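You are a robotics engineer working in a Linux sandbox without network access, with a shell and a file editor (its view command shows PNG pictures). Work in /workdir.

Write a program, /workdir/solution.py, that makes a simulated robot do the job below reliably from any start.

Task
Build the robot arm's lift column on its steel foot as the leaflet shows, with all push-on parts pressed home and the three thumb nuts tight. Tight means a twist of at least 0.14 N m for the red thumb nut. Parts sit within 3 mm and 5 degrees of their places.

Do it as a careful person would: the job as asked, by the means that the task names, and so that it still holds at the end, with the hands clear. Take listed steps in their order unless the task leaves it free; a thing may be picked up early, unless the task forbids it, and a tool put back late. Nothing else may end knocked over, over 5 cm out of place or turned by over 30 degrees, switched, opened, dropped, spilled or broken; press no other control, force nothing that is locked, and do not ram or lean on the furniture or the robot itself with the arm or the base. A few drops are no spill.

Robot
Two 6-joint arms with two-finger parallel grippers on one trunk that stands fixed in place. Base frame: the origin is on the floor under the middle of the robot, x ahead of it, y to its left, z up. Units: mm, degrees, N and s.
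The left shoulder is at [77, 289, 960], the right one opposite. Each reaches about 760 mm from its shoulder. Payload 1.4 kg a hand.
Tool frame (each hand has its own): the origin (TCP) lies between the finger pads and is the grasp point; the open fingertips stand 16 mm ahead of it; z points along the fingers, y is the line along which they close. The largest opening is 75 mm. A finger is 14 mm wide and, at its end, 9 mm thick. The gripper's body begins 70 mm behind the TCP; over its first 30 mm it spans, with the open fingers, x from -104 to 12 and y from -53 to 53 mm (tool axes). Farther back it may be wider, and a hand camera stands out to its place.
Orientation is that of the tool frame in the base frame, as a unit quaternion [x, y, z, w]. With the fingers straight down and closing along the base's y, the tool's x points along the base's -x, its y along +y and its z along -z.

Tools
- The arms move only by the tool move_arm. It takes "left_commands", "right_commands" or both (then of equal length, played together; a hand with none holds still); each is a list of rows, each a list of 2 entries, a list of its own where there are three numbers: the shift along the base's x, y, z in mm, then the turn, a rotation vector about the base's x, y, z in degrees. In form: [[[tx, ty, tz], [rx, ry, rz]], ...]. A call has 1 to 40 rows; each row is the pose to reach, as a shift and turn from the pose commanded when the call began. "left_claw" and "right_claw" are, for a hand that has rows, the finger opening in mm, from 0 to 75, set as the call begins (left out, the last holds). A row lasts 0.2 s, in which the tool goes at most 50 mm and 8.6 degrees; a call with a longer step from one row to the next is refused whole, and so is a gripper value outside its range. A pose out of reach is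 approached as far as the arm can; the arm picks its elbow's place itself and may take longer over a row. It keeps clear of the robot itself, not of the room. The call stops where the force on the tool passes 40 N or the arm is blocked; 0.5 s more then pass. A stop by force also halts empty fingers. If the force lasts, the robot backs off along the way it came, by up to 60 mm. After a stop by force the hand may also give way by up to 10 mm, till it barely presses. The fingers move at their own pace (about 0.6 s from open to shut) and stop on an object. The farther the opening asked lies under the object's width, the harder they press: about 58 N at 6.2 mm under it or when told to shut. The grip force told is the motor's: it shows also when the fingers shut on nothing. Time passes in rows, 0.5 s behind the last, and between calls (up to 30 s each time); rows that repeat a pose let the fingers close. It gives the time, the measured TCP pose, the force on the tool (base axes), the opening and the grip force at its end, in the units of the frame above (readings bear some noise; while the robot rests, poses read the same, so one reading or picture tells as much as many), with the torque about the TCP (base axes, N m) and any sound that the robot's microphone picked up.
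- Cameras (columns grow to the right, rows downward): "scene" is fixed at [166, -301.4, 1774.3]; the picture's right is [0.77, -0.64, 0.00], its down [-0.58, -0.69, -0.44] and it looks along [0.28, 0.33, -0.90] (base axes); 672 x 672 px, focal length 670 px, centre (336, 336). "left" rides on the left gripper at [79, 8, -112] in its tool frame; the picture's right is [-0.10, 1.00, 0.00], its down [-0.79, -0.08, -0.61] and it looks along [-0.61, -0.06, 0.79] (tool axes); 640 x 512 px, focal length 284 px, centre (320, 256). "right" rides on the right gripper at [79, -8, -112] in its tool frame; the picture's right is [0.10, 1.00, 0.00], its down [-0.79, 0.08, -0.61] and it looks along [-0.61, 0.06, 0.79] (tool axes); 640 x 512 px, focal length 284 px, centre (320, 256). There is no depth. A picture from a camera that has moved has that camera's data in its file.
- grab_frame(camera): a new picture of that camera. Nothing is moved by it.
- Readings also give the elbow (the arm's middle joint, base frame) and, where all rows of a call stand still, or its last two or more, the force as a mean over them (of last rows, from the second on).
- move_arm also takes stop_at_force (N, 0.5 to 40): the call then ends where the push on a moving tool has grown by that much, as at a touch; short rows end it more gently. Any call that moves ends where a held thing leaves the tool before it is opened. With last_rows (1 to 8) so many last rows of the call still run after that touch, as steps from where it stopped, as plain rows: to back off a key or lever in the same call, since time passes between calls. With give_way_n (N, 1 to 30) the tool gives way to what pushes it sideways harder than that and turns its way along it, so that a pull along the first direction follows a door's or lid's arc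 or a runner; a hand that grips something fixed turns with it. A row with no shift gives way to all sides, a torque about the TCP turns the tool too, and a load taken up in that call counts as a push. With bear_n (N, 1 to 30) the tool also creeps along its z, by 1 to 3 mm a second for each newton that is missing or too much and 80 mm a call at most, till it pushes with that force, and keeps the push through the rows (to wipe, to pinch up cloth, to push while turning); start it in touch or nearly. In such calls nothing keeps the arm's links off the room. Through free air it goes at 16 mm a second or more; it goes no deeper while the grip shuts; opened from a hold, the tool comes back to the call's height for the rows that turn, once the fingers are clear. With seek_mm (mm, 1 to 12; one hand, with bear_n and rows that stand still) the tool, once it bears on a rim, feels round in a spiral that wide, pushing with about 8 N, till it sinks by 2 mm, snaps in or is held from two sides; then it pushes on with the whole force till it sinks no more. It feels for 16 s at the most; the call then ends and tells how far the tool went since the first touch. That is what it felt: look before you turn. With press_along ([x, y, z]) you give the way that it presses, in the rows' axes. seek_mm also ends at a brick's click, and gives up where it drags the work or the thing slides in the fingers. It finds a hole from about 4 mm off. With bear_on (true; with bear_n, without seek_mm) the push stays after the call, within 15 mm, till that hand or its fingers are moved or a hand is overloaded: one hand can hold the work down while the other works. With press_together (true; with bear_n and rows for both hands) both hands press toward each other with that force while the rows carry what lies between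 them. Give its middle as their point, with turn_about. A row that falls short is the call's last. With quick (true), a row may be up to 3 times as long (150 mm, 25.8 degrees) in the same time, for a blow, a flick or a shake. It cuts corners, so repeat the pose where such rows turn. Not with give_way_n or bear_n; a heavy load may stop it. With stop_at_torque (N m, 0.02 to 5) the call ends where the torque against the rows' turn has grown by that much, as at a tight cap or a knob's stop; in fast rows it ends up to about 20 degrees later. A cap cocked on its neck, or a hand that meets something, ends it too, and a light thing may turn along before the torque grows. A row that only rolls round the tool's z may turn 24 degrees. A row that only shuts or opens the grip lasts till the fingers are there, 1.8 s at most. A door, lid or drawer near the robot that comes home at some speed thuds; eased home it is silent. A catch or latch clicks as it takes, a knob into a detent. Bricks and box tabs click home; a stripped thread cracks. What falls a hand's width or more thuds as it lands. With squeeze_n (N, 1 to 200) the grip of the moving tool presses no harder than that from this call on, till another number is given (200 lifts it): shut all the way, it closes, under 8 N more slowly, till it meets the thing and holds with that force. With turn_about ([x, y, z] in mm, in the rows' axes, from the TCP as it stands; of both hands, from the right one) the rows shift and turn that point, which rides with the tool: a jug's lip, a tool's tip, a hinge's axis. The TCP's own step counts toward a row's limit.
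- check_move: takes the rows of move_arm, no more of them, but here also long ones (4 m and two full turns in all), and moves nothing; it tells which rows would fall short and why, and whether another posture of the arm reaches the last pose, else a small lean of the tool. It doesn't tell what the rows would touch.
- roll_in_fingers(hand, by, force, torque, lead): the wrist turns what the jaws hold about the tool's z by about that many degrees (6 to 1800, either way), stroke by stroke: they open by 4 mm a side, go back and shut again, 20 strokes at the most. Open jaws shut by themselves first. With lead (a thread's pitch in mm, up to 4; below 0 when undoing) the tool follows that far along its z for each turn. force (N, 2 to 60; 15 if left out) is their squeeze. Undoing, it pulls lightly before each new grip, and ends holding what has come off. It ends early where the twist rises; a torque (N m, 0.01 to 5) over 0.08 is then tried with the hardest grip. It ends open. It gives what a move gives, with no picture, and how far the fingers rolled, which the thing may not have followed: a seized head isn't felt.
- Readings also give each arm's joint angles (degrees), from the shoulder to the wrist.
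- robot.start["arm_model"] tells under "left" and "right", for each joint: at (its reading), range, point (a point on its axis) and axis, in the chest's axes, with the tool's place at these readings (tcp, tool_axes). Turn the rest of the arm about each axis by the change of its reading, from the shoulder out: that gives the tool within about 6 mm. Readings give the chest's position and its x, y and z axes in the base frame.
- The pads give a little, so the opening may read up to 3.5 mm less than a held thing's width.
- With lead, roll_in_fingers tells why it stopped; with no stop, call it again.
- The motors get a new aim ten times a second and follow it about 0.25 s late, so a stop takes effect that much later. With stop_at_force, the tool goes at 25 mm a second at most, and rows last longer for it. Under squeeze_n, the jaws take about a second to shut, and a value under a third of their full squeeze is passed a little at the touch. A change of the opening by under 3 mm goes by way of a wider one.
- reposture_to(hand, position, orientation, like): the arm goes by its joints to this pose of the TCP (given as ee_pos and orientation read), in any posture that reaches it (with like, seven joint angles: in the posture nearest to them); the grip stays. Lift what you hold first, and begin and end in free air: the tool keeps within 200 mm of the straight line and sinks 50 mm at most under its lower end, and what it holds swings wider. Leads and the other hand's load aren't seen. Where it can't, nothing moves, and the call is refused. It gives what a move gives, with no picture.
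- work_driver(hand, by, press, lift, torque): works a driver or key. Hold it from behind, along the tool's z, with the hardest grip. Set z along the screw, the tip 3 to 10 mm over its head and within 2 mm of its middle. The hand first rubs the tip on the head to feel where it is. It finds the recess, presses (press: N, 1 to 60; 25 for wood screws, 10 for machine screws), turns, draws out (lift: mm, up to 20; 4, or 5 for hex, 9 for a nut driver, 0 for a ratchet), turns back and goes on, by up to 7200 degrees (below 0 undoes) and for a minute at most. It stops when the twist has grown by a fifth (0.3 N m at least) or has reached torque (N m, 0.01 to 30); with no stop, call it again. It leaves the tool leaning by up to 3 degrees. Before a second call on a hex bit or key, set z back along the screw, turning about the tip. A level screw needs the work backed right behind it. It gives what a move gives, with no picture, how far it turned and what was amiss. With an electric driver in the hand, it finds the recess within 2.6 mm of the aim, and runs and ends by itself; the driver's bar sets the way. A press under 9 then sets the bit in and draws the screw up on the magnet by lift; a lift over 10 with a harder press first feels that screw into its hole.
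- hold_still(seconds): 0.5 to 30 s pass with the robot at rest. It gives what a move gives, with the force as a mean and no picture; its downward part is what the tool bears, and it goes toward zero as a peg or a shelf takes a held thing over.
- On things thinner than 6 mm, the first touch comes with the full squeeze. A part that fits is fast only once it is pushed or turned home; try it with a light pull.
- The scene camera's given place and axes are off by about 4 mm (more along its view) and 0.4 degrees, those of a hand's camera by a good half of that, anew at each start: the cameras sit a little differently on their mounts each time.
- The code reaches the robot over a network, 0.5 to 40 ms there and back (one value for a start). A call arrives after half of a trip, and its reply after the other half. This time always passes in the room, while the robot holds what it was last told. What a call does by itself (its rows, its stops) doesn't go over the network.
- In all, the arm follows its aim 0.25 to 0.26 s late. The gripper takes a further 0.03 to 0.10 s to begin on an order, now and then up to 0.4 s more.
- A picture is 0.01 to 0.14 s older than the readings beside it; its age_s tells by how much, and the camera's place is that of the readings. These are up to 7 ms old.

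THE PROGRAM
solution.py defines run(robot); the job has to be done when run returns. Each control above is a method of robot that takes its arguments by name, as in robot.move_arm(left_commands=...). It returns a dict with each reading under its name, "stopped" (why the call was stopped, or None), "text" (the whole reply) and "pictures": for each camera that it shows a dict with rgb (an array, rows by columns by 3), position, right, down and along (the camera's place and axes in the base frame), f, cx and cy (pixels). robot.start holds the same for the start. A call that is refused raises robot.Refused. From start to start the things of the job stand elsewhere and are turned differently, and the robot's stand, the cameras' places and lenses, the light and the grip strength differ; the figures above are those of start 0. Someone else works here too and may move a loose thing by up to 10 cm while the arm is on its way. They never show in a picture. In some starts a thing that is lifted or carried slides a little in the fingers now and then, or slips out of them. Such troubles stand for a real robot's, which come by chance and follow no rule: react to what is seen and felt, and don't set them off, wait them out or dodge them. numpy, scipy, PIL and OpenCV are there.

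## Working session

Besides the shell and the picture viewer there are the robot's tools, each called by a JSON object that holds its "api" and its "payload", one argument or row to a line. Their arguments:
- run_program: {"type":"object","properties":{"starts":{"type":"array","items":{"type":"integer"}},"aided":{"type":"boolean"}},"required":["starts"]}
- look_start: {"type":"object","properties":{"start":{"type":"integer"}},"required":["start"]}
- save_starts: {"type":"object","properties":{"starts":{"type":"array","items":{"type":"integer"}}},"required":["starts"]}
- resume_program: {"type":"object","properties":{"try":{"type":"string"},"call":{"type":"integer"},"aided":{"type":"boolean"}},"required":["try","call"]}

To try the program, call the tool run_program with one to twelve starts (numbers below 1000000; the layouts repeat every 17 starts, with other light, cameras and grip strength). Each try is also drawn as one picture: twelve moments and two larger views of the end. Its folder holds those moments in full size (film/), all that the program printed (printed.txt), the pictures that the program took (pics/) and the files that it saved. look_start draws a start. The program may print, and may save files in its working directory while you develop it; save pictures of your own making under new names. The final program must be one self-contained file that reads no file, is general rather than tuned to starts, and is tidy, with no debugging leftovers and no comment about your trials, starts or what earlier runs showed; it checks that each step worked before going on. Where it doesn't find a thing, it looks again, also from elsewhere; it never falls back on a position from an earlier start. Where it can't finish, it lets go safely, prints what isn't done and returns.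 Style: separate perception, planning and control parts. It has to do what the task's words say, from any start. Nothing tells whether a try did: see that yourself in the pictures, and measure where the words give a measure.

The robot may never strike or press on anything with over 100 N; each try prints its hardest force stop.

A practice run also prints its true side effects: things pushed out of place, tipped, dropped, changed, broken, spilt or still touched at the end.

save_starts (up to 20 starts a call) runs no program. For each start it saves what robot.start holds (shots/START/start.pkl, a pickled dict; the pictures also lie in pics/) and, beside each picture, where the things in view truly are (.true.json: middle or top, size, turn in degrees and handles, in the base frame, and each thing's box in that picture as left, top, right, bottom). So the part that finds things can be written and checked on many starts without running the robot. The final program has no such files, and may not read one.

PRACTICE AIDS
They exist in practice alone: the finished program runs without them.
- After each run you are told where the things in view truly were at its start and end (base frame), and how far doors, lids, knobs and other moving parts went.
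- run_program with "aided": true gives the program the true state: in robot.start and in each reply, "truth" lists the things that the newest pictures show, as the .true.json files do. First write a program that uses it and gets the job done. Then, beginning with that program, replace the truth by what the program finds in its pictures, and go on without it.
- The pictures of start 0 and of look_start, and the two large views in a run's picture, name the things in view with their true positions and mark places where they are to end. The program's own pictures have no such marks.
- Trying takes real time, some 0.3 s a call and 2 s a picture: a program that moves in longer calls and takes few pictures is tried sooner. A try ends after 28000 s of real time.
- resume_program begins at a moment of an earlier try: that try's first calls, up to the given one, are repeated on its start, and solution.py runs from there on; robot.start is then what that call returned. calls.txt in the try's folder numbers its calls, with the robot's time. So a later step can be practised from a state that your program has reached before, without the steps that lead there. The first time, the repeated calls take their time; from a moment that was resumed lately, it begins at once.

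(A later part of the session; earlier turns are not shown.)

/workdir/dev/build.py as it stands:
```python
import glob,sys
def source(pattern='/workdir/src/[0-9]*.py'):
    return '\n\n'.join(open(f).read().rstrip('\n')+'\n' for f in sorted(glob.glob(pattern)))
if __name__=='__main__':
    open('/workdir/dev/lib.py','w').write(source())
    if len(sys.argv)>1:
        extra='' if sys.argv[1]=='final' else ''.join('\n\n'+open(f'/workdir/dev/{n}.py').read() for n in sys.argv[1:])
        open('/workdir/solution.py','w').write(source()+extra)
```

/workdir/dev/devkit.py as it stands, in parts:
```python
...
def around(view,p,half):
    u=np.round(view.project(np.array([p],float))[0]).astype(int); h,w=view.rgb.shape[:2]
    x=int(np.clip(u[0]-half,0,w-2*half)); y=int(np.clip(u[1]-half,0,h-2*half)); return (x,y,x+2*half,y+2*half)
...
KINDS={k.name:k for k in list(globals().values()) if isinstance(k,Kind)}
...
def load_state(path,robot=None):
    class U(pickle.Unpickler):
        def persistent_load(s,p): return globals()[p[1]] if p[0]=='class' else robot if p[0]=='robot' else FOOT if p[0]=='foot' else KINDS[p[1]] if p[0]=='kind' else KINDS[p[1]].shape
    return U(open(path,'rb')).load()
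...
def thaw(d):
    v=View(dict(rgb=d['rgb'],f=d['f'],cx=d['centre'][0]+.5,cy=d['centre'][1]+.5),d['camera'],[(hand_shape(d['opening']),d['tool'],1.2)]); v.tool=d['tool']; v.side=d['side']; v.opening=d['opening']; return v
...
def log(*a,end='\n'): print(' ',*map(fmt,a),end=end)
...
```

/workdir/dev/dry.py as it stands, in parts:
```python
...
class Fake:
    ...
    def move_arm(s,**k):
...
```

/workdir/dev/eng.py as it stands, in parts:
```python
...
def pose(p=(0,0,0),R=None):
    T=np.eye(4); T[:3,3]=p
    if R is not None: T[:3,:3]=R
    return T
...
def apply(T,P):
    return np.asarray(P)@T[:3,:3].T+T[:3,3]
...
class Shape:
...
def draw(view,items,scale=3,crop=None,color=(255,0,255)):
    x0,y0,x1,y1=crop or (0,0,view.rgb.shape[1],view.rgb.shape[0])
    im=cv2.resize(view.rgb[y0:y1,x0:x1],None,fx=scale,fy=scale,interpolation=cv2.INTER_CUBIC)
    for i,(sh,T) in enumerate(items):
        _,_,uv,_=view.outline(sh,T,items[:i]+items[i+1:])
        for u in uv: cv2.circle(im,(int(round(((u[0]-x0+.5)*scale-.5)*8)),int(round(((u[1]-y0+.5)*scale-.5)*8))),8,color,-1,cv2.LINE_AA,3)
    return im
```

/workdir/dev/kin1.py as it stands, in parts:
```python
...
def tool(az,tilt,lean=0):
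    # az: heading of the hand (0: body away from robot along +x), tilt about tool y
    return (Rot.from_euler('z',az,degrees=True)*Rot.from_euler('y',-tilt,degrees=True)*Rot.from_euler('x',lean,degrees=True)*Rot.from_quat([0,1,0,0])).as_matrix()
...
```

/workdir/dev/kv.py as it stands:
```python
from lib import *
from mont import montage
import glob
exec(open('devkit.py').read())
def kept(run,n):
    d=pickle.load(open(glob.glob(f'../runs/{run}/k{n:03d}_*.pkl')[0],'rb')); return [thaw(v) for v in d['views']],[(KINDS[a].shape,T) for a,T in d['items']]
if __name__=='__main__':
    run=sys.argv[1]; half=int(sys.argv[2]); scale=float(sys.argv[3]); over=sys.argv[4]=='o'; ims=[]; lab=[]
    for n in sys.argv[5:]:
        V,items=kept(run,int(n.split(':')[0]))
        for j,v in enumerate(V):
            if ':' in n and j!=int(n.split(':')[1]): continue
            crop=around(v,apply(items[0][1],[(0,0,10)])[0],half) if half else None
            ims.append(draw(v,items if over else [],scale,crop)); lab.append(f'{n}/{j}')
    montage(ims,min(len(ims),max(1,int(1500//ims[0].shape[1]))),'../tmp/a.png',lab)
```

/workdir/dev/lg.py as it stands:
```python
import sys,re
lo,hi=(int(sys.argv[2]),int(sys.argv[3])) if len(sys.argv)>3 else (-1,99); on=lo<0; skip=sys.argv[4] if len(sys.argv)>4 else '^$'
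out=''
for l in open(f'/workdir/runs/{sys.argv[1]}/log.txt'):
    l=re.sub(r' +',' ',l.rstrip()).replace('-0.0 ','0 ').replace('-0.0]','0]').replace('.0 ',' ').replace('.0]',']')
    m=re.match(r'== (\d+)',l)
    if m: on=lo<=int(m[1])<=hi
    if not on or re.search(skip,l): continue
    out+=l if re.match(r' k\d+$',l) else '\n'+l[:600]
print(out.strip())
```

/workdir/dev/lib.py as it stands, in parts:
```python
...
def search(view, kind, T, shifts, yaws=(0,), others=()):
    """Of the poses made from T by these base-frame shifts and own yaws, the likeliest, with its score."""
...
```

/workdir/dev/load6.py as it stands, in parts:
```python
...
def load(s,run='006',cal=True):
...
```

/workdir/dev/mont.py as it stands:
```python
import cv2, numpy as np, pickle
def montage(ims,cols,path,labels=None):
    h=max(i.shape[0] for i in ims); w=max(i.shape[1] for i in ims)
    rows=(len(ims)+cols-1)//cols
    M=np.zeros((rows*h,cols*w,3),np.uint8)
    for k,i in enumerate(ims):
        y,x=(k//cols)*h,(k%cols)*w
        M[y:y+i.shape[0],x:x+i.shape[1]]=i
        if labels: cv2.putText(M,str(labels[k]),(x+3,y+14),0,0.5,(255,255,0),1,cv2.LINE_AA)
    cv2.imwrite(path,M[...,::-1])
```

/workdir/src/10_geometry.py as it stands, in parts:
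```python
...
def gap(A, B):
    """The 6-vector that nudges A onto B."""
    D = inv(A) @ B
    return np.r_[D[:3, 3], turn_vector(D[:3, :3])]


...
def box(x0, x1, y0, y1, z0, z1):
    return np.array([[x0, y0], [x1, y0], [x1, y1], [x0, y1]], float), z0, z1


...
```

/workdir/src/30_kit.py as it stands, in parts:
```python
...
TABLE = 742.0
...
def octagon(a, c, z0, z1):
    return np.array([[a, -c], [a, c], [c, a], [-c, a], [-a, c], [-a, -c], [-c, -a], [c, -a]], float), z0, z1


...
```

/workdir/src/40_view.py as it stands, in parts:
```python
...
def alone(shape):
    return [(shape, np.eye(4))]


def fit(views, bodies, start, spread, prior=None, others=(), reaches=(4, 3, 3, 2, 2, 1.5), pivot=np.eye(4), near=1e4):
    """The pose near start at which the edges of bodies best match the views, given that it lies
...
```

View /workdir/tmp/b.png

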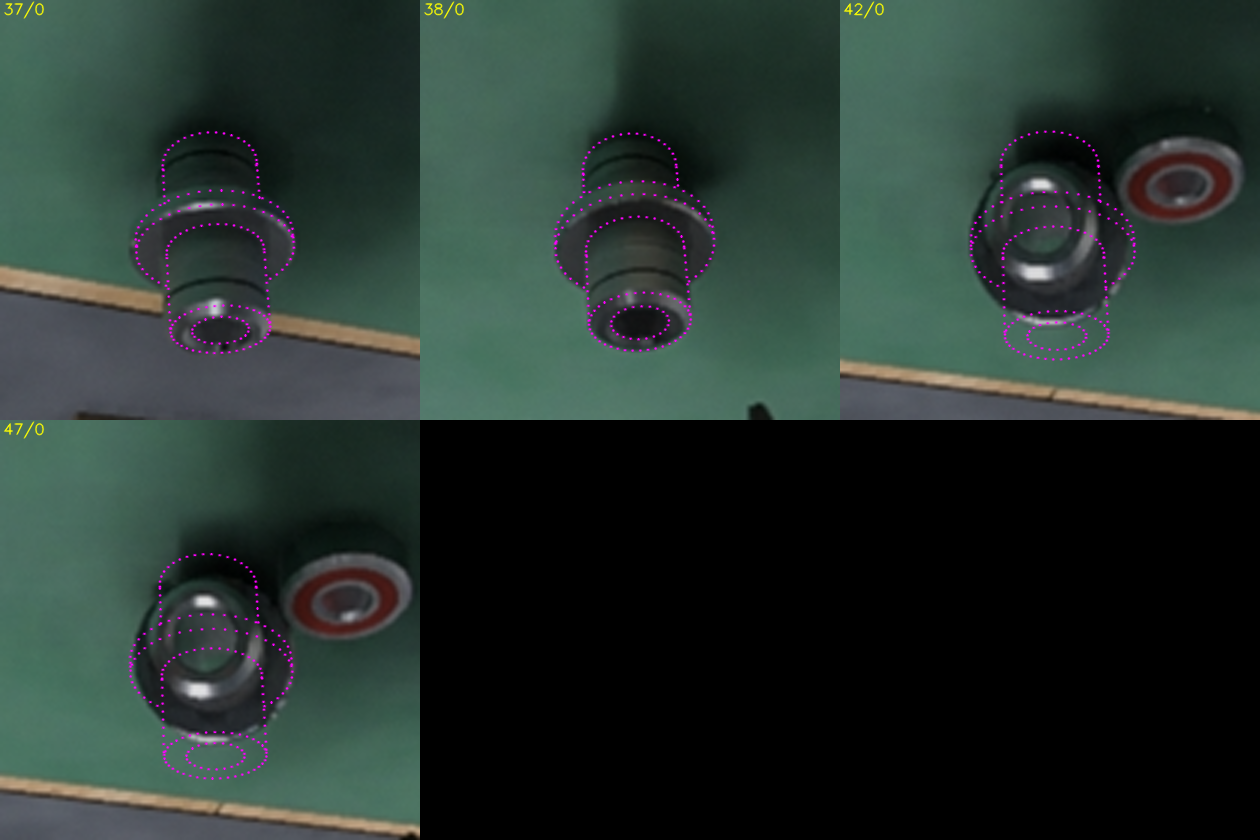

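View /workdir/tmp/a.png

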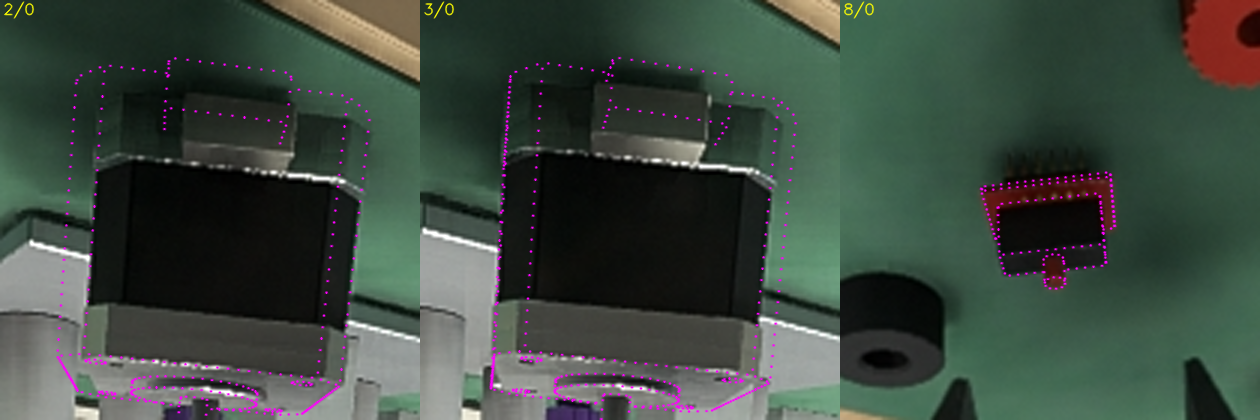

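```bash
cd /workdir/runs/028_start79; sed -n 250,262p calls.txt | cut -c1-330; cat printed.txt | head -40; ls ..
```

```text
250 499.3 s grab_frame
251 507.3 s move_arm
252 508.3 s move_arm
253 510.9 s move_arm
254 510.9 s grab_frame
255 513.2 s move_arm
256 514.1 s move_arm
257 515.1 s move_arm
258 516.0 s move_arm
259 517.3 s move_arm
260 518.5 s move_arm
261 524.3 s move_arm
262 527.9 s move_arm
002_start0
003_start1
003_start13
003_start4
004_start15
004_start3
005_start0
005_start4
006_start0
006_start11
006_start2
006_start3
006_start5
006_start9
007_start10
007_start5
008_start10
008_start5
009_start10
010_start10
011_start0
011_start10
011_start5
012_start17
012_start18
012_start20
012_start22
012_start26
012_start28
012_start29
012_start32
013_start34
013_start35
013_start37
013_start39
013_start43
014_start44
014_start46
015_start10
016_start0
016_start2
017_start0
018_start0
019_start0
020_start0
020_start1
020_start10
021_start10
022_start0
022_start1
022_start10
022_start4
022_start6
023_start4
024_start4
025_start10
026_start52
026_start55
026_start56
026_start57
026_start58
026_start59
026_start60
026_start61
026_start63
026_start67
027_start52
027_start53
027_start56
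027_start58
027_start60
027_start62
028_start68
028_start69
028_start70
028_start71
028_start72
028_start73
028_start74
028_start75
028_start79
```

```bash
cd /workdir/dev; cat > /tmp/t.py <<'E'
from kv import *
for n in (37,38,42,43,47):
    V,I=kept('028_start79',n); print(n,I[0][1][:3,3],V[0].tool[:3,3],V[0].camera[:3,3],V[0].opening)
S=load_state('../runs/028_start79/state8.pkl')[0]
for t in S.bench.loose: print(t.kind.name,t.pose[:3,3],round(t.quality,2))
import json
for t in json.load(open('../shots/11/pics/000_scene.true.json')) if 1 else []:
    print(t if isinstance(t,str) else (t['name'],t['centre']))
E
PYTHONPATH=. python /tmp/t.py; python kv.py 028_start79 0 1 n 37 42
```

```text
Traceback (most recent call last):
  File "/tmp/t.py", line 1, in <module>
    from kv import *
  File "/workdir/dev/kv.py", line 1, in <module>
    from lib import *
  File "/workdir/dev/lib.py", line 13, in <module>
    import cv2
ModuleNotFoundError: No module named 'cv2'
```

```bash
cd /workdir/dev; echo $PYTHONPATH; cp /tmp/t.py t.py; python t.py
```

```text
37 [ 319.28 -223.21  741.96] [ 315.27 -210.97  817.07] [256.58 -91.4  852.68] 36
38 [481.09 -80.72 741.45] [479.55 -75.54 813.28] [474.1   52.94 865.28] 37
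42 [ 293.68 -169.61  742.32] [ 300.73 -157.8   814.4 ] [241.34 -37.75 850.19] 37
43 [211.21  97.47 741.78] [214.16  99.27 814.92] [185.16  66.71 946.48] 37
47 [ 293.37 -173.4   741.9 ] [ 300.56 -159.37  812.63] [241.88 -38.96 848.59] 37
rod bearing [482.2  -79.71 741.86] 0.84
rod bearing [ 317.53 -216.07  741.9 ] 0.79
rod bearing [211.88  97.85 741.88] 0.79
servo [ 660.71 -196.1   742.02] 0.89
pinion [ 576.8  -147.93  742.12] 0.89
top plate [442.82 254.68 742.26] 0.9
thumb nut [421.46 -85.33 741.96] 0.93
thumb nut [301.49 -97.99 742.14] 0.93
thumb nut [212.43 -55.22 742.12] 0.92
hand wheel [ 371.73 -160.51  741.96] 0.92
ball bearing [ 314.52 -156.37  741.86] 0.94
time_s
things
```

View /workdir/tmp/a.png

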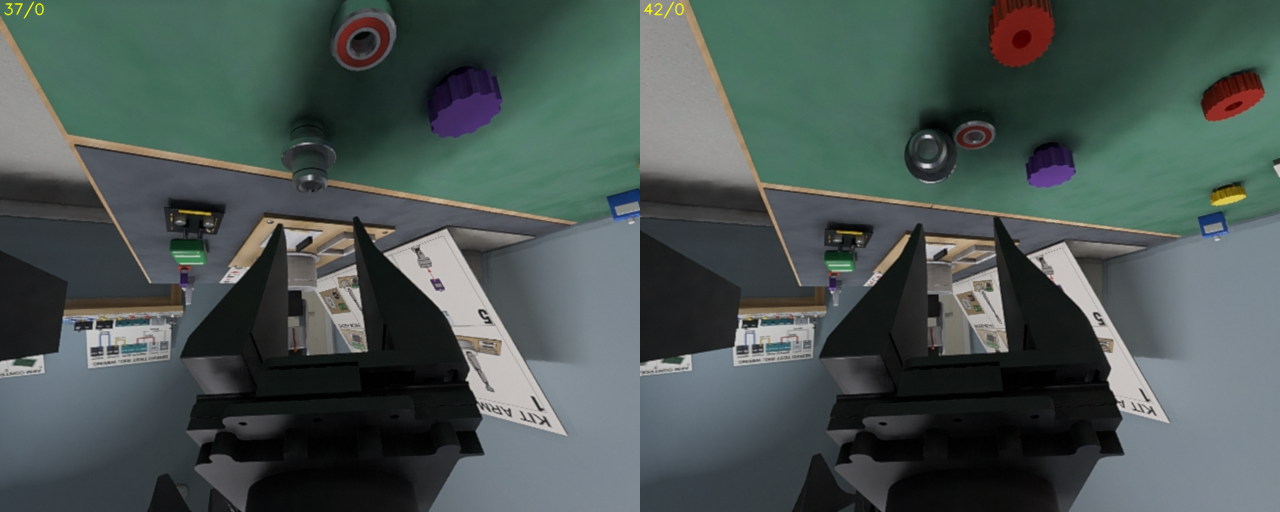

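```bash
cd /workdir/dev; cat > t36.py <<'E'
# all pick views: refit with z free
from kv import *
import re
rows=[]
for run in sorted(glob.glob('../runs/028*')):
    for f in sorted(glob.glob(run+'/k*_pick.pkl')):
        try: d=pickle.load(open(f,'rb'))
        except Exception: continue
        v=thaw(d['views'][0]); name,T=d['items'][0]; k=KINDS[name]
        r0=fit([v],alone(k.shape),T,[4,4,.5,k.lean,k.lean,6 if k.symmetry else 1e-3],reaches=(2,1.5))
        ray=T[:3,3]-v.camera[:3,3]; D=np.linalg.norm(ray); ray/=D
        best=[]
        for s in np.arange(-15,16,5):
            r=fit([v],alone(k.shape),pose(s*ray)@T,[8,8,8,k.lean+.7,k.lean+.7,6 if k.symmetry else 1e-3],reaches=(3,2,2,1.5))
            best.append((r.quality,(r.pose[:3,3]-T[:3,3])@ray,r.pose[2,3]-TABLE-k.rest))
        q,s,z=max(best)
        rows.append((name,run[-2:],f[-13:-9],np.degrees(np.arcsin(-ray[2])),D,r0.quality,q,s,z))
for name in dict.fromkeys(r[0] for r in rows):
    print(name,' | '.join(f'{r[1]}{r[2]} e{r[3]:.0f} {r[5]:.2f}>{r[6]:.2f} s{r[7]:.0f} z{r[8]:.0f}' for r in rows if r[0]==name))
E
time python t36.py; python kv.py 028_start70 0 0.75 o 48 49
```

```text
stepper motor 68k001 e44 0.59>0.59 s-0 z1 | 68k002 e31 0.49>0.50 s2 z-1 | 69k001 e26 0.66>0.67 s2 z-1 | 70k001 e66 0.65>0.66 s0 z0 | 70k002 e22 0.41>0.41 s-0 z0 | 70k003 e23 0.51>0.57 s4 z-1 | 72k001 e60 0.72>0.73 s-0 z0 | 72k002 e27 0.64>0.64 s-0 z-0 | 73k001 e78 0.69>0.73 s0 z1 | 75k001 e48 0.71>0.71 s0 z0 | 75k002 e20 0.50>0.55 s1 z-0 | 79k001 e33 0.56>0.58 s-0 z1 | 79k002 e85 0.72>0.75 s-1 z1
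limit switch 68k007 e41 0.71>0.73 s1 z-1 | 69k005 e60 0.90>0.94 s1 z-1 | 69k006 e41 0.94>0.94 s2 z-2 | 70k007 e31 0.90>0.93 s3 z-2 | 70k008 e40 0.79>0.81 s1 z-0 | 70k009 e41 0.80>0.82 s1 z-1 | 72k006 e47 0.91>0.95 s3 z-3 | 72k007 e46 0.88>0.93 s4 z-3 | 73k006 e41 0.81>0.84 s2 z-2 | 79k006 e77 0.83>0.85 s-2 z2
shaft coupler 68k011 e22 0.69>0.73 s3 z-2 | 69k010 e77 0.84>0.84 s2 z-2 | 70k013 e23 0.88>0.88 s1 z-2 | 72k011 e76 0.85>0.86 s2 z-2 | 73k010 e68 0.93>0.94 s1 z-1 | 79k010 e77 0.86>0.89 s2 z-2
spindle 68k017 e52 0.71>0.72 s-0 z0 | 69k014 e65 0.82>0.82 s0 z-0 | 70k019 e51 0.80>0.76 s1 z-1 | 72k015 e68 0.85>0.86 s1 z-1 | 73k014 e60 0.84>0.83 s1 z-1 | 79k014 e61 0.81>0.83 s2 z-2
bump stop 68k021 e27 0.90>0.92 s0 z-0 | 68k026 e84 0.86>0.87 s1 z-1 | 68k030 e28 0.79>0.79 s0 z-1 | 69k018 e53 0.94>0.94 s1 z-2 | 69k022 e59 0.74>0.75 s2 z-2 | 69k026 e53 0.89>0.89 s1 z-0 | 70k024 e26 0.85>0.86 s-0 z0 | 70k028 e28 0.78>0.78 s1 z-1 | 70k033 e27 0.81>0.83 s1 z-1 | 72k020 e80 0.60>0.63 s-7 z7 | 72k024 e27 0.81>0.82 s1 z-3 | 72k028 e51 0.88>0.87 s0 z-0 | 73k018 e80 0.91>0.91 s0 z-0 | 73k022 e84 0.84>0.84 s1 z-1 | 73k027 e57 0.87>0.92 s2 z-3 | 79k018 e80 0.89>0.89 s-1 z1 | 79k024 e81 0.82>0.85 s-4 z3 | 79k028 e24 0.88>0.88 s0 z-1
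carriage 68k036 e21 0.90>0.90 s0 z-1 | 69k030 e40 0.89>0.90 s1 z-1 | 70k037 e78 0.75>0.77 s0 z-0 | 70k038 e22 0.89>0.90 s0 z-2 | 72k032 e45 0.81>0.85 s0 z1 | 73k031 e42 0.76>0.78 s0 z-0 | 79k032 e65 0.71>0.73 s0 z-0
rod bearing 68k041 e31 0.54>0.63 s5 z-3 | 68k046 e43 0.57>0.67 s4 z-3 | 68k050 e24 0.50>0.60 s-1 z1 | 69k034 e82 0.83>0.82 s2 z-3 | 69k038 e45 0.53>0.56 s3 z-2 | 69k042 e38 0.59>0.60 s2 z-1 | 70k043 e32 0.58>0.59 s1 z-1 | 70k048 e46 0.30>0.31 s-5 z4 | 70k049 e42 0.15>0.16 s13 z-8 | 70k050 e43 0.71>0.74 s1 z-1 | 70k055 e30 0.55>0.57 s1 z-1 | 72k036 e79 0.87>0.89 s1 z-1 | 72k040 e43 0.53>0.65 s4 z-3 | 72k044 e37 0.63>0.63 s1 z-1 | 73k035 e43 0.61>0.62 s-1 z1 | 73k039 e50 0.61>0.69 s1 z-0 | 73k043 e80 0.82>0.84 s-1 z1 | 79k037 e37 0.39>0.47 s-2 z1 | 79k038 e43 0.59>0.67 s3 z-2 | 79k042 e37 0.27>0.28 s-3 z2 | 79k043 e79 0.78>0.89 s3 z-3 | 79k047 e37 0.21>0.28 s6 z-4
servo 68k055 e40 0.76>0.82 s2 z-1 | 69k046 e42 0.73>0.77 s-0 z0 | 70k060 e37 0.80>0.93 s3 z-2 | 72k048 e40 0.81>0.84 s0 z-1 | 73k049 e58 0.82>0.96 s1 z-1
pinion 68k059 e67 0.69>0.74 s1 z-1 | 69k050 e70 0.69>0.69 s1 z-1 | 70k064 e32 0.87>0.88 s0 z-1 | 72k052 e60 0.76>0.77 s3 z-2 | 73k053 e54 0.80>0.82 s1 z-1
top plate 68k063 e49 0.73>0.75 s0 z-1 | 68k064 e32 0.75>0.76 s0 z-1 | 69k054 e55 0.63>0.63 s0 z-1 | 70k068 e40 0.66>0.65 s0 z-1 | 72k056 e43 0.78>0.79 s0 z-1 | 73k057 e43 0.76>0.78 s1 z-1
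ball bearing 68k071 e37 0.07>0.08 s-7 z4 | 68k072 e38 0.79>0.80 s0 z0 | 69k059 e52 0.78>0.81 s1 z-1 | 70k074 e27 0.76>0.77 s1 z-1 | 72k061 e51 0.78>0.80 s1 z-1 | 73k062 e51 0.86>0.86 s1 z-1
thumb nut 68k076 e23 0.89>0.90 s-1 z1 | 68k082 e28 0.98>0.98 s0 z0 | 68k088 e23 0.95>0.96 s1 z-0 | 69k064 e46 0.91>0.83 s-2 z2 | 69k069 e59 0.94>0.98 s-0 z1 | 69k074 e76 0.85>0.86 s-0 z0 | 69k075 e58 0.96>0.97 s0 z-0 | 70k078 e24 0.95>0.98 s1 z-1 | 70k085 e39 0.97>0.98 s1 z-1 | 70k090 e29 0.96>0.97 s1 z-1 | 72k065 e44 0.90>0.97 s2 z-2 | 72k070 e64 0.92>0.98 s1 z-0 | 72k075 e46 0.97>0.99 s2 z-1 | 73k066 e64 0.85>0.91 s-1 z1 | 73k071 e45 0.94>0.98 s-1 z1 | 73k076 e57 0.87>0.96 s2 z-1
hand wheel 68k093 e39 0.66>0.67 s-0 z0 | 69k080 e25 0.62>0.65 s-2 z1 | 70k096 e39 0.64>0.67 s-0 z0 | 72k080 e40 0.68>0.68 s-1 z1 | 73k081 e51 0.63>0.68 s-3 z2
real	0m21.299s
user	0m21.255s
sys	0m0.162s
```

```bash
cd /workdir/dev; cat > exp13.py <<'E'
def run(robot):
    def snap(tag,cam='left'):
        r=robot.grab_frame(camera=cam); cv2.imwrite(f'my_{tag}.png',r['pictures'][cam]['rgb'][...,::-1])
        print(tag,[(t['centre'],t['tilt'],t['foot_top_z']) for t in r['truth'] if 'rod bear' in t['name']])
    print(robot.start['left_ee_pos'],robot.start['left_grip_width'])
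    snap('a')
    r=robot.move_arm(left_commands=[[[0,0,0],[0,0,0]]],left_claw=0,squeeze_n=200); print(r['text'][:600])
    snap('b')
E
python build.py devkit exp13
```

```text
(no output)
```

{"api": "resume_program", "payload": {
  "try": "028_start79",
  "call": 256,
  "aided": true
}}

```text
start 79: the program ran to its end; ended at 514 s after 3 calls; force stops 0; side effects: none; picture: runs/029_start79/film.png
truly, at the start (base frame, mm): column foot middle [348.0, 39.0, 838.0], turned 12.0 degrees; stepper motor middle [498.0, 67.0, 772.0], turned -71.0 degrees; orange carriage middle [277.0, 264.0, 751.0], turned 52.0 degrees; blue micro servo middle [663.0, -196.0, 758.0], turned 74.0 degrees; white top plate middle [474.0, 252.0, 749.0], turned -95.0 degrees; red-sealed ball bearing middle [317.0, -156.0, 746.0], turned -158.0 degrees; black bump stop middle [402.0, -260.0, 750.0], turned 167.0 degrees; flanged rod bearing middle [215.0, 97.0, 760.0], turned -171.0 degrees; black bump stop middle [232.0, -119.0, 750.0], turned 149.0 degrees; flanged rod bearing middle [485.0, -80.0, 760.0], turned 123.0 degrees; black bump stop middle [528.0, -140.0, 750.0], turned 85.0 degrees; flanged rod bearing middle [320.0, -216.0, 760.0], turned -57.0 degrees; blue shaft coupler middle [467.0, -169.0, 754.0], turned -40.0 degrees; threaded spindle middle [493.0, 5.0, 815.0], turned -90.0 degrees; limit switch module middle [247.0, -195.0, 755.0], turned -41.0 degrees; yellow pinion middle [579.0, -148.0, 749.0], turned -172.0 degrees
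truly, at the end (base frame, mm): column foot middle [348.0, 39.0, 838.0], turned 12.0 degrees; stepper motor middle [349.0, 30.0, 780.0], turned 12.0 degrees; orange carriage middle [347.0, 41.0, 842.0], turned 12.0 degrees; blue micro servo middle [663.0, -196.0, 758.0], turned 74.0 degrees; white top plate middle [474.0, 252.0, 749.0], turned -95.0 degrees; red-sealed ball bearing middle [317.0, -156.0, 746.0], turned -158.0 degrees; black bump stop middle [337.0, 91.0, 825.0], turned -37.0 degrees; black bump stop middle [406.0, 47.0, 825.0], turned 53.0 degrees; flanged rod bearing middle [485.0, -80.0, 760.0], turned 123.0 degrees; black bump stop middle [292.0, 22.0, 825.0], turned 122.0 degrees; flanged rod bearing middle [270.0, -160.0, 756.0], turned 125.0 degrees; threaded spindle middle [349.0, 33.0, 881.0], turned -77.0 degrees; yellow pinion middle [579.0, -148.0, 749.0], turned -172.0 degrees; purple hand wheel middle [375.0, -160.0, 752.0], turned 6.0 degrees; red thumb nut middle [304.0, -98.0, 748.0], turned -162.0 degrees; red thumb nut middle [424.0, -85.0, 748.0], turned 84.0 degrees
[321.8, -214.6, 777.3] 36.4
a [([215.0, 97.0, 760.0], 0, [742.0, 778.0]), ([485.0, -80.0, 760.0], 0, [742.0, 778.0]), ([320.0, -216.0, 760.0], 0, [742.0, 778.0])]
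clock: 514.3
left_ee_pos: [323.1, -215.3, 777.4]
left_orientation: [0.483, 0.81, -0.184, 0.276]
left_contact_force: [0.6, -0.9, 0.9]
left_mean force: [0.57, -0.77, 0.22]
left_wrist_torque: [0.0, -0.04, -0.02]
left_grip_width: 0.0
left_gripper_force: 36.7
left_joint angles: [62.5, 55.8, 0.0, 75.3, 10.1, 88.8, 1.3]
left_elbow: [169.5, 87.1, 1108.4]
right_ee_pos: [273.3, -473.9, 1020.3]
right_orientation: [0.321, 0.941, -0.021, 0.107]
right_contact_force: [-0.5, -0.3, 0.4]
right_mean force: [-0.42, 0.16, 0.19]
right_wrist_torque: [0.0, -0.03, 0.0]
right_grip_width: 74.9
right_gripper_force: 0.0
r
b [([215.0, 97.0, 760.0], 0, [742.0, 778.0]), ([485.0, -80.0, 760.0], 0, [742.0, 778.0]), ([270.0, -160.0, 756.0], 70, [731.0, 781.0])]
```

```bash
ls /workdir/runs | tail -2
```

```text
028_start79
029_start79
```

```bash
cd /workdir/dev; cat > t.py <<'E'
from kv import *
a=cv2.imread('../runs/029_start79/my_a.png')[130:300,220:420,::-1]
V,I=kept('028_start79',37); v=V[0]
b=draw(v,[],4,(240,90,380,260)); c=draw(v,I,4,(240,90,380,260))
montage([cv2.resize(a[:,30:170],None,fx=4,fy=4,interpolation=cv2.INTER_CUBIC),b,c],3,'../tmp/a.png',['before shut','k37','k37'])
E
python t.py
```

```text
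(no output)
```

View /workdir/tmp/a.png

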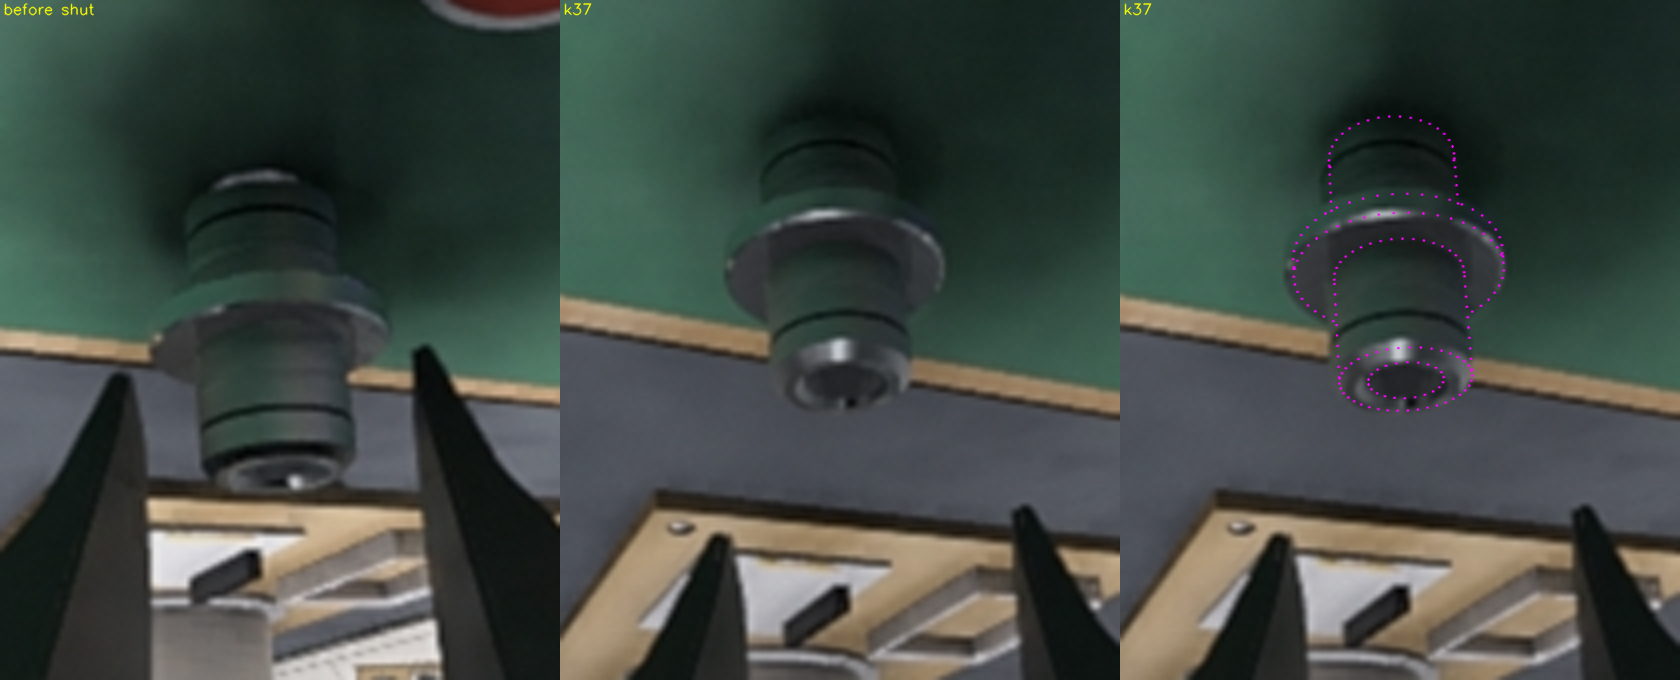

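```bash
cd /workdir/dev; cat > t37.py <<'E'
from kv import *
import re
def picks(pat='../runs/02[678]*'):
    for run in sorted(glob.glob(pat)):
        txt=open(run+'/log.txt').read()
        for blk in txt.split('  plan ')[1:]:
            m=re.search(r'pick fit (\S+) \[(.*?)\]\s+k(\d+)',blk); h=re.findall(r'held (\S+) \[(.*?)\] slid (\S+) \[(.*?)\]',blk)
            if not m or not h: continue
            try: d=pickle.load(open(f'{run}/k{int(m[3]):03d}_pick.pkl','rb'))
            except Exception: continue
            e=np.array([[float(x) for x in a[3].split()] for a in h[:2]]).mean(0)
            yield run[-10:].replace('start','')+'k'+m[3],thaw(d['views'][0]),KINDS[d['items'][0][0]],d['items'][0][1],e,np.array(m[2].split(),float)
if __name__=='__main__':
    rows={}
    for tag,v,k,T,e,off in picks():
        ray=T[:3,3]-v.camera[:3,3]; D=np.linalg.norm(ray); ray/=D; fw=np.cross(v.tool[:3,1],[0,0,1]); fw*=np.sign(fw@v.tool[:3,0]*-1)
        best=[]
        for s in np.arange(-10,11,5):
            r=fit([v],alone(k.shape),pose(s*ray)@T,[8,8,8,k.lean+.3,k.lean+.3,6 if k.symmetry else 1e-3],reaches=(3,2,2,1.5))
            d=r.pose[:3,3]-T[:3,3]; best.append((r.quality,d@fw,d[2]))
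        q,dx,dz=max(best); back=-(T[:3,:3]@off[:3])@fw
        rows.setdefault(k.name,[]).append((e[0],e[2],dx,dz,back,np.degrees(np.arcsin(-ray[2]))))
    for name,R in rows.items():
        R=np.array(R); f=lambda a:f'{a.mean():.1f}±{a.std():.1f}'
        print(f'{name[:10]:10} n{len(R)} err x {f(R[:,0])} z {f(R[:,1])} | after zfree x {f(R[:,0]-R[:,2])} z {f(R[:,1]-R[:,3])} | survey x {f(R[:,0]-R[:,4])} | worst',R[abs(R[:,0]).argmax()].round(1))
E
time python t37.py
```

```text
stepper mo n13 err x 0.5±2.0 z -0.5±1.4 | after zfree x -0.3±1.7 z -0.7±1.5 | survey x -0.2±1.2 | worst [ 6.1 -1.7  3.6 -0.6  7.1 22.8]
shaft coup n10 err x -0.4±0.7 z 1.0±0.9 | after zfree x -1.1±1.2 z 2.3±1.5 | survey x -0.6±0.6 | worst [-1.7 -0.2  2.4 -1.1 -1.8 21.8]
spindle    n10 err x -0.5±0.9 z 0.7±0.7 | after zfree x -0.8±1.2 z 1.2±0.7 | survey x -0.1±1.1 | worst [-2.2  0.5  0.5 -1.6 -1.2 67.5]
top plate  n16 err x -0.9±0.7 z 0.6±0.6 | after zfree x -1.2±0.9 z 0.9±0.7 | survey x -0.2±0.8 | worst [-2.4  1.2  0.7 -0.8 -1.2 42.1]
ball beari n14 err x 0.0±0.9 z 0.2±0.8 | after zfree x -0.2±0.8 z 0.5±0.9 | survey x 0.4±0.9 | worst [-1.8  1.5 -2.4  1.6 -4.4 36.7]
hand wheel n8 err x 0.7±1.1 z -0.3±0.9 | after zfree x 1.8±1.6 z -1.3±1.1 | survey x 0.4±0.7 | worst [ 2.2 -1.2 -1.4  1.1  1.4 40. ]
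bump stop  n30 err x -1.1±1.5 z 1.4±0.8 | after zfree x -1.6±1.6 z 1.9±1.0 | survey x -0.8±1.2 | worst [-3.7  1.9  1.4 -1.9 -3.  56.6]
carriage   n9 err x -0.4±0.5 z 0.7±0.6 | after zfree x -0.5±0.5 z 0.7±0.6 | survey x 0.2±0.7 | worst [-1.6  0.7  0.  -0.  -2.  21.6]
servo      n7 err x -0.6±0.9 z 1.2±1.5 | after zfree x -1.8±1.5 z 2.0±1.9 | survey x 0.0±0.9 | worst [-2.   0.   1.1 -1.2 -3.2 40. ]
pinion     n7 err x -0.4±0.7 z 0.0±1.6 | after zfree x -0.6±0.7 z 0.2±1.5 | survey x -1.0±1.2 | worst [-1.8  1.9  0.3 -0.2 -1.6 69.9]
thumb nut  n22 err x 0.7±1.2 z -0.1±1.4 | after zfree x 0.6±1.0 z -0.2±1.6 | survey x 0.5±1.3 | worst [ 3.7  0.4  0.7 -0.2  0.5 23.1]
rod bearin n19 err x 0.4±1.1 z 1.0±1.0 | after zfree x -0.5±1.3 z 1.6±1.3 | survey x 0.3±1.6 | worst [ 3.   0.7  2.6 -2.1  0.1 43.5]
limit swit n6 err x -0.8±1.5 z -0.3±1.3 | after zfree x -1.6±2.1 z 0.3±1.8 | survey x -0.5±1.4 | worst [-3.6  0.4  1.8 -1.7 -1.  46.2]
real	0m21.446s
user	0m21.194s
sys	0m0.262s
```

```bash
cd /workdir/runs; grep -il "slip" */log.txt */printed.txt; grep -i "slip" */log.txt | cut -c1-170; for d in 02[2-8]*; do echo -n "$d:$(grep -c 'shut' $d/log.txt)/$(grep -c "isn't where" $d/log.txt) "; done; echo; grep -h "held" 02[678]*/log.txt | python3 -c "
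import sys,re
n=0
for l in sys.stdin:
    m=re.search(r'held (\S+) \[(.*?)\] slid (\S+) \[(.*?)\]',l)
    if m and float(m[3])>float(m[1])+0.07: print(m[0])
"
```

```text
022_start0:1/0 022_start1:14/0 022_start10:2/0 022_start4:2/0 022_start6:10/0 023_start4:0/0 024_start4:0/0 025_start10:0/0 026_start52:9/0 026_start55:6/0 026_start56:10/0 026_start57:3/1 026_start58:6/0 026_start59:2/0 026_start60:2/0 026_start61:6/0 026_start63:6/0 026_start67:6/0 027_start52:3/0 027_start53:3/0 027_start56:3/0 027_start58:0/0 027_start60:3/0 027_start62:5/0 028_start68:21/1 028_start69:21/0 028_start70:24/2 028_start71:0/0 028_start72:21/0 028_start73:19/0 028_start74:0/0 028_start75:3/0 028_start79:12/2 
held 0.57 [-0.3 0.3 0.7 0.6 -2.6 -0.5] slid 0.71 [-0.2 0.4 0.4 -0.1 -0.8 -0.2]
held 0.55 [-0.2 0.0 0.1 0.3 -2.4 -0.5] slid 0.69 [0.1 0.2 -0.2 -0.4 0.4 -0.1]
held 0.32 [-0.7 -0.5 0.8 0.0 0.6 0.0] slid 0.42 [-0.5 -0.6 0.8 0.0 0.4 0.0]
held 0.60 [-0.9 0.6 0.6 -0.1 -0.3 -0.3] slid 0.72 [-0.6 0.9 1.6 0.1 -0.3 0.0]
held 0.55 [-2.4 0.2 1.8 0.4 1.4 -0.0] slid 0.73 [0.3 0.4 1.1 0.2 4.3 -0.0]
held 0.66 [1.3 -1.2 0.7 0.1 -1.1 -0.0] slid 0.76 [0.8 0.4 2.7 -0.3 0.7 -0.0]
```

```bash
cd /workdir/dev; python lg.py 028_start75 0 0 | cut -c1-250; python kv.py 028_start75 110 3 o 5 ; ls ../runs/028_start75
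```

```text
== 0 stepper motor (0, 0, 8) call 45 t 137.6 cpu 70
 plan False left merit 17.8 tilt 24 grip (0,0,24) 42 drop 0 stroke 0 heading -130 t 137.6
 pick fit 0.84 [-0.9 -0.3 -0.4 0 -0.3 1] k1
 hold [0 -0.4 -0.8 -0.3 0 0]
 shut c50 F [0.8 -0.2 0.6] w 41.8
 set down c54 d [-1 -1.3] F [0 0.2 1.6] w 41.8 stopped in row 5 (left hand): the force on the too
 plan True right merit 24.4 tilt 60 grip (0,-14,29) 42 drop 0 stroke 0 heading -4.4 t 178.6
 pick fit 0.70 [-1.8 3.8 -0.3 0 -0.2 0.5] k2
 hold [0 0.6 0.7 0.2 0 0]
 shut c63 F [0.5 0.1 -1] w 41.5
 vantage 0.85 8
 anchor (0.64,0.77) [-0.2 0.4 -1.7] [-0.1 -1.6 -1] held 0.48 [-3.4 -0.1 0.3 -0.7 0.1 -0.4] slid 0.48 [-3.4 0.2 0.2 -0.2 0 -0.6] k3
 off [-4.6 -3.8 11.4 0.8 -1.7 0.5] truth ([-6.2 -3],[26 87],0,1)
 anchor (0.66,0.79) [-0.2 0 -1.7] [-0.3 -1.5 -0.9] held 0.58 [-3 0.3 -0.1 0.3 0.2 0] slid 0.60 [-3.2 0.3 -0.1 0.3 0.3 -0.3] k4
 off [-0.5 1 -0.2 0 1 0.1] truth ([-0.4 1.4],[15 76],-1,1)
 5:5.6 [-1 -0.5] -2.3 ; -2:-0.4 [-0.8 -0.4] -2 ; anchor (0.65,0.80) [0 -0.1 -1.7] [-0.2 -1.4 -0.8] k5
 on column 18.8 [-0.1 -0.4 18.7 0 -0.5 -0.5] 0.41 0.56 380
 seen at 18.7 0.47 truth ([-0.4 0.4],[0 60],-1,0)
 19:20.1 [0.7 -0.6] 0.90 ; shut c81 F [-2.1 -1.6 2.6] w 0.00
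 foot 0.79 848 [-1.4 0.1 0.6 0 0 0] ([467 21 838],-94.0,0)
ERR Failure("it has stuck where the hand can't take it") run:2341>fit_part:2198>put_on:2180>run:1884>regrip:1994 t 228.2
calls.txt
error.pkl
film.png
k001_pick.pkl
k002_pick.pkl
log.txt
printed.txt
solution.py
state0.pklTraceback (most recent call last):
  File "/workdir/dev/kv.py", line 10, in <module>
    V,items=kept(run,int(n.split(':')[0]))
            ~~~~^^^^^^^^^^^^^^^^^^^^^^^^^^
  File "/workdir/dev/kv.py", line 6, in kept
    d=pickle.load(open(glob.glob(f'../runs/{run}/k{n:03d}_*.pkl')[0],'rb')); return [thaw(v) for v in d['views']],[(KINDS[a].shape,T) for a,T in d['items']]
                       ~~~~~~~~~~~~~~~~~~~~~~~~~~~~~~~~~~~~~~~~~~^^^
IndexError: list index out of range
```

```bash
cd /workdir/dev; cat > t.py <<'E'
from kv import *
def band(z): 
    o=octagon(21,16.8,0,0)[0]; return [((*a,z),(*b,z)) for a,b in zip(o,np.roll(o,-1,0))]
M=Shape([(0, 0, 10.5, 38, 39.7), (0, 0, 2.3, 39.7, 60)], [octagon(21, 16.8, 0, 38), box(-8, 8, -28, -21, 1.5, 7.5)],lines=band(9)+band(30))
B=Shape([(0, 0, 9.2, 0, 16.5), (0, 0, 15, 16.5, 19.3), (0, 0, 9.3, 19.3, 35.5)], rings=[(0, 0, 5.3, 35.5),(0,0,9.3,30),(0,0,9.3,5)])
ims=[]
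for run,n,sh,h in (('028_start72',2,M,70),('028_start68',1,M,70),('028_start79',1,M,70),('028_start70',50,B,35),('028_start73',39,B,35),('028_start70',43,B,35)):
    V,I=kept(run,n); T=I[0][1]
    r=fit(V,alone(sh),T,[3,3,3,1,1,3 if sh is M else 1e-3]); print(r.quality,gap(T,r.pose))
    ims.append(draw(V[0],[(sh,r.pose)],280//h,around(V[0],apply(T,[(0,0,19)])[0],h)))
montage(ims,3,'../tmp/a.png',['']*6)
E
python t.py
```

```text
0.6692097964864493 [ 0.09  0.19 -0.09  0.07 -0.13 -0.16]
0.5772358262570711 [0.24 0.05 0.32 0.02 0.21 0.  ]
0.5584981667474459 [ 0.52  0.01 -0.06  0.02 -0.54 -0.32]
0.7538990611852757 [ 1.64  0.07 -0.71  0.1  -1.52 -0.  ]
0.72246514822114 [ 1.36  0.09 -0.31  0.2  -2.09  0.  ]
0.6606332510633111 [ 1.79  0.14 -0.64  0.12 -0.97 -0.  ]
```

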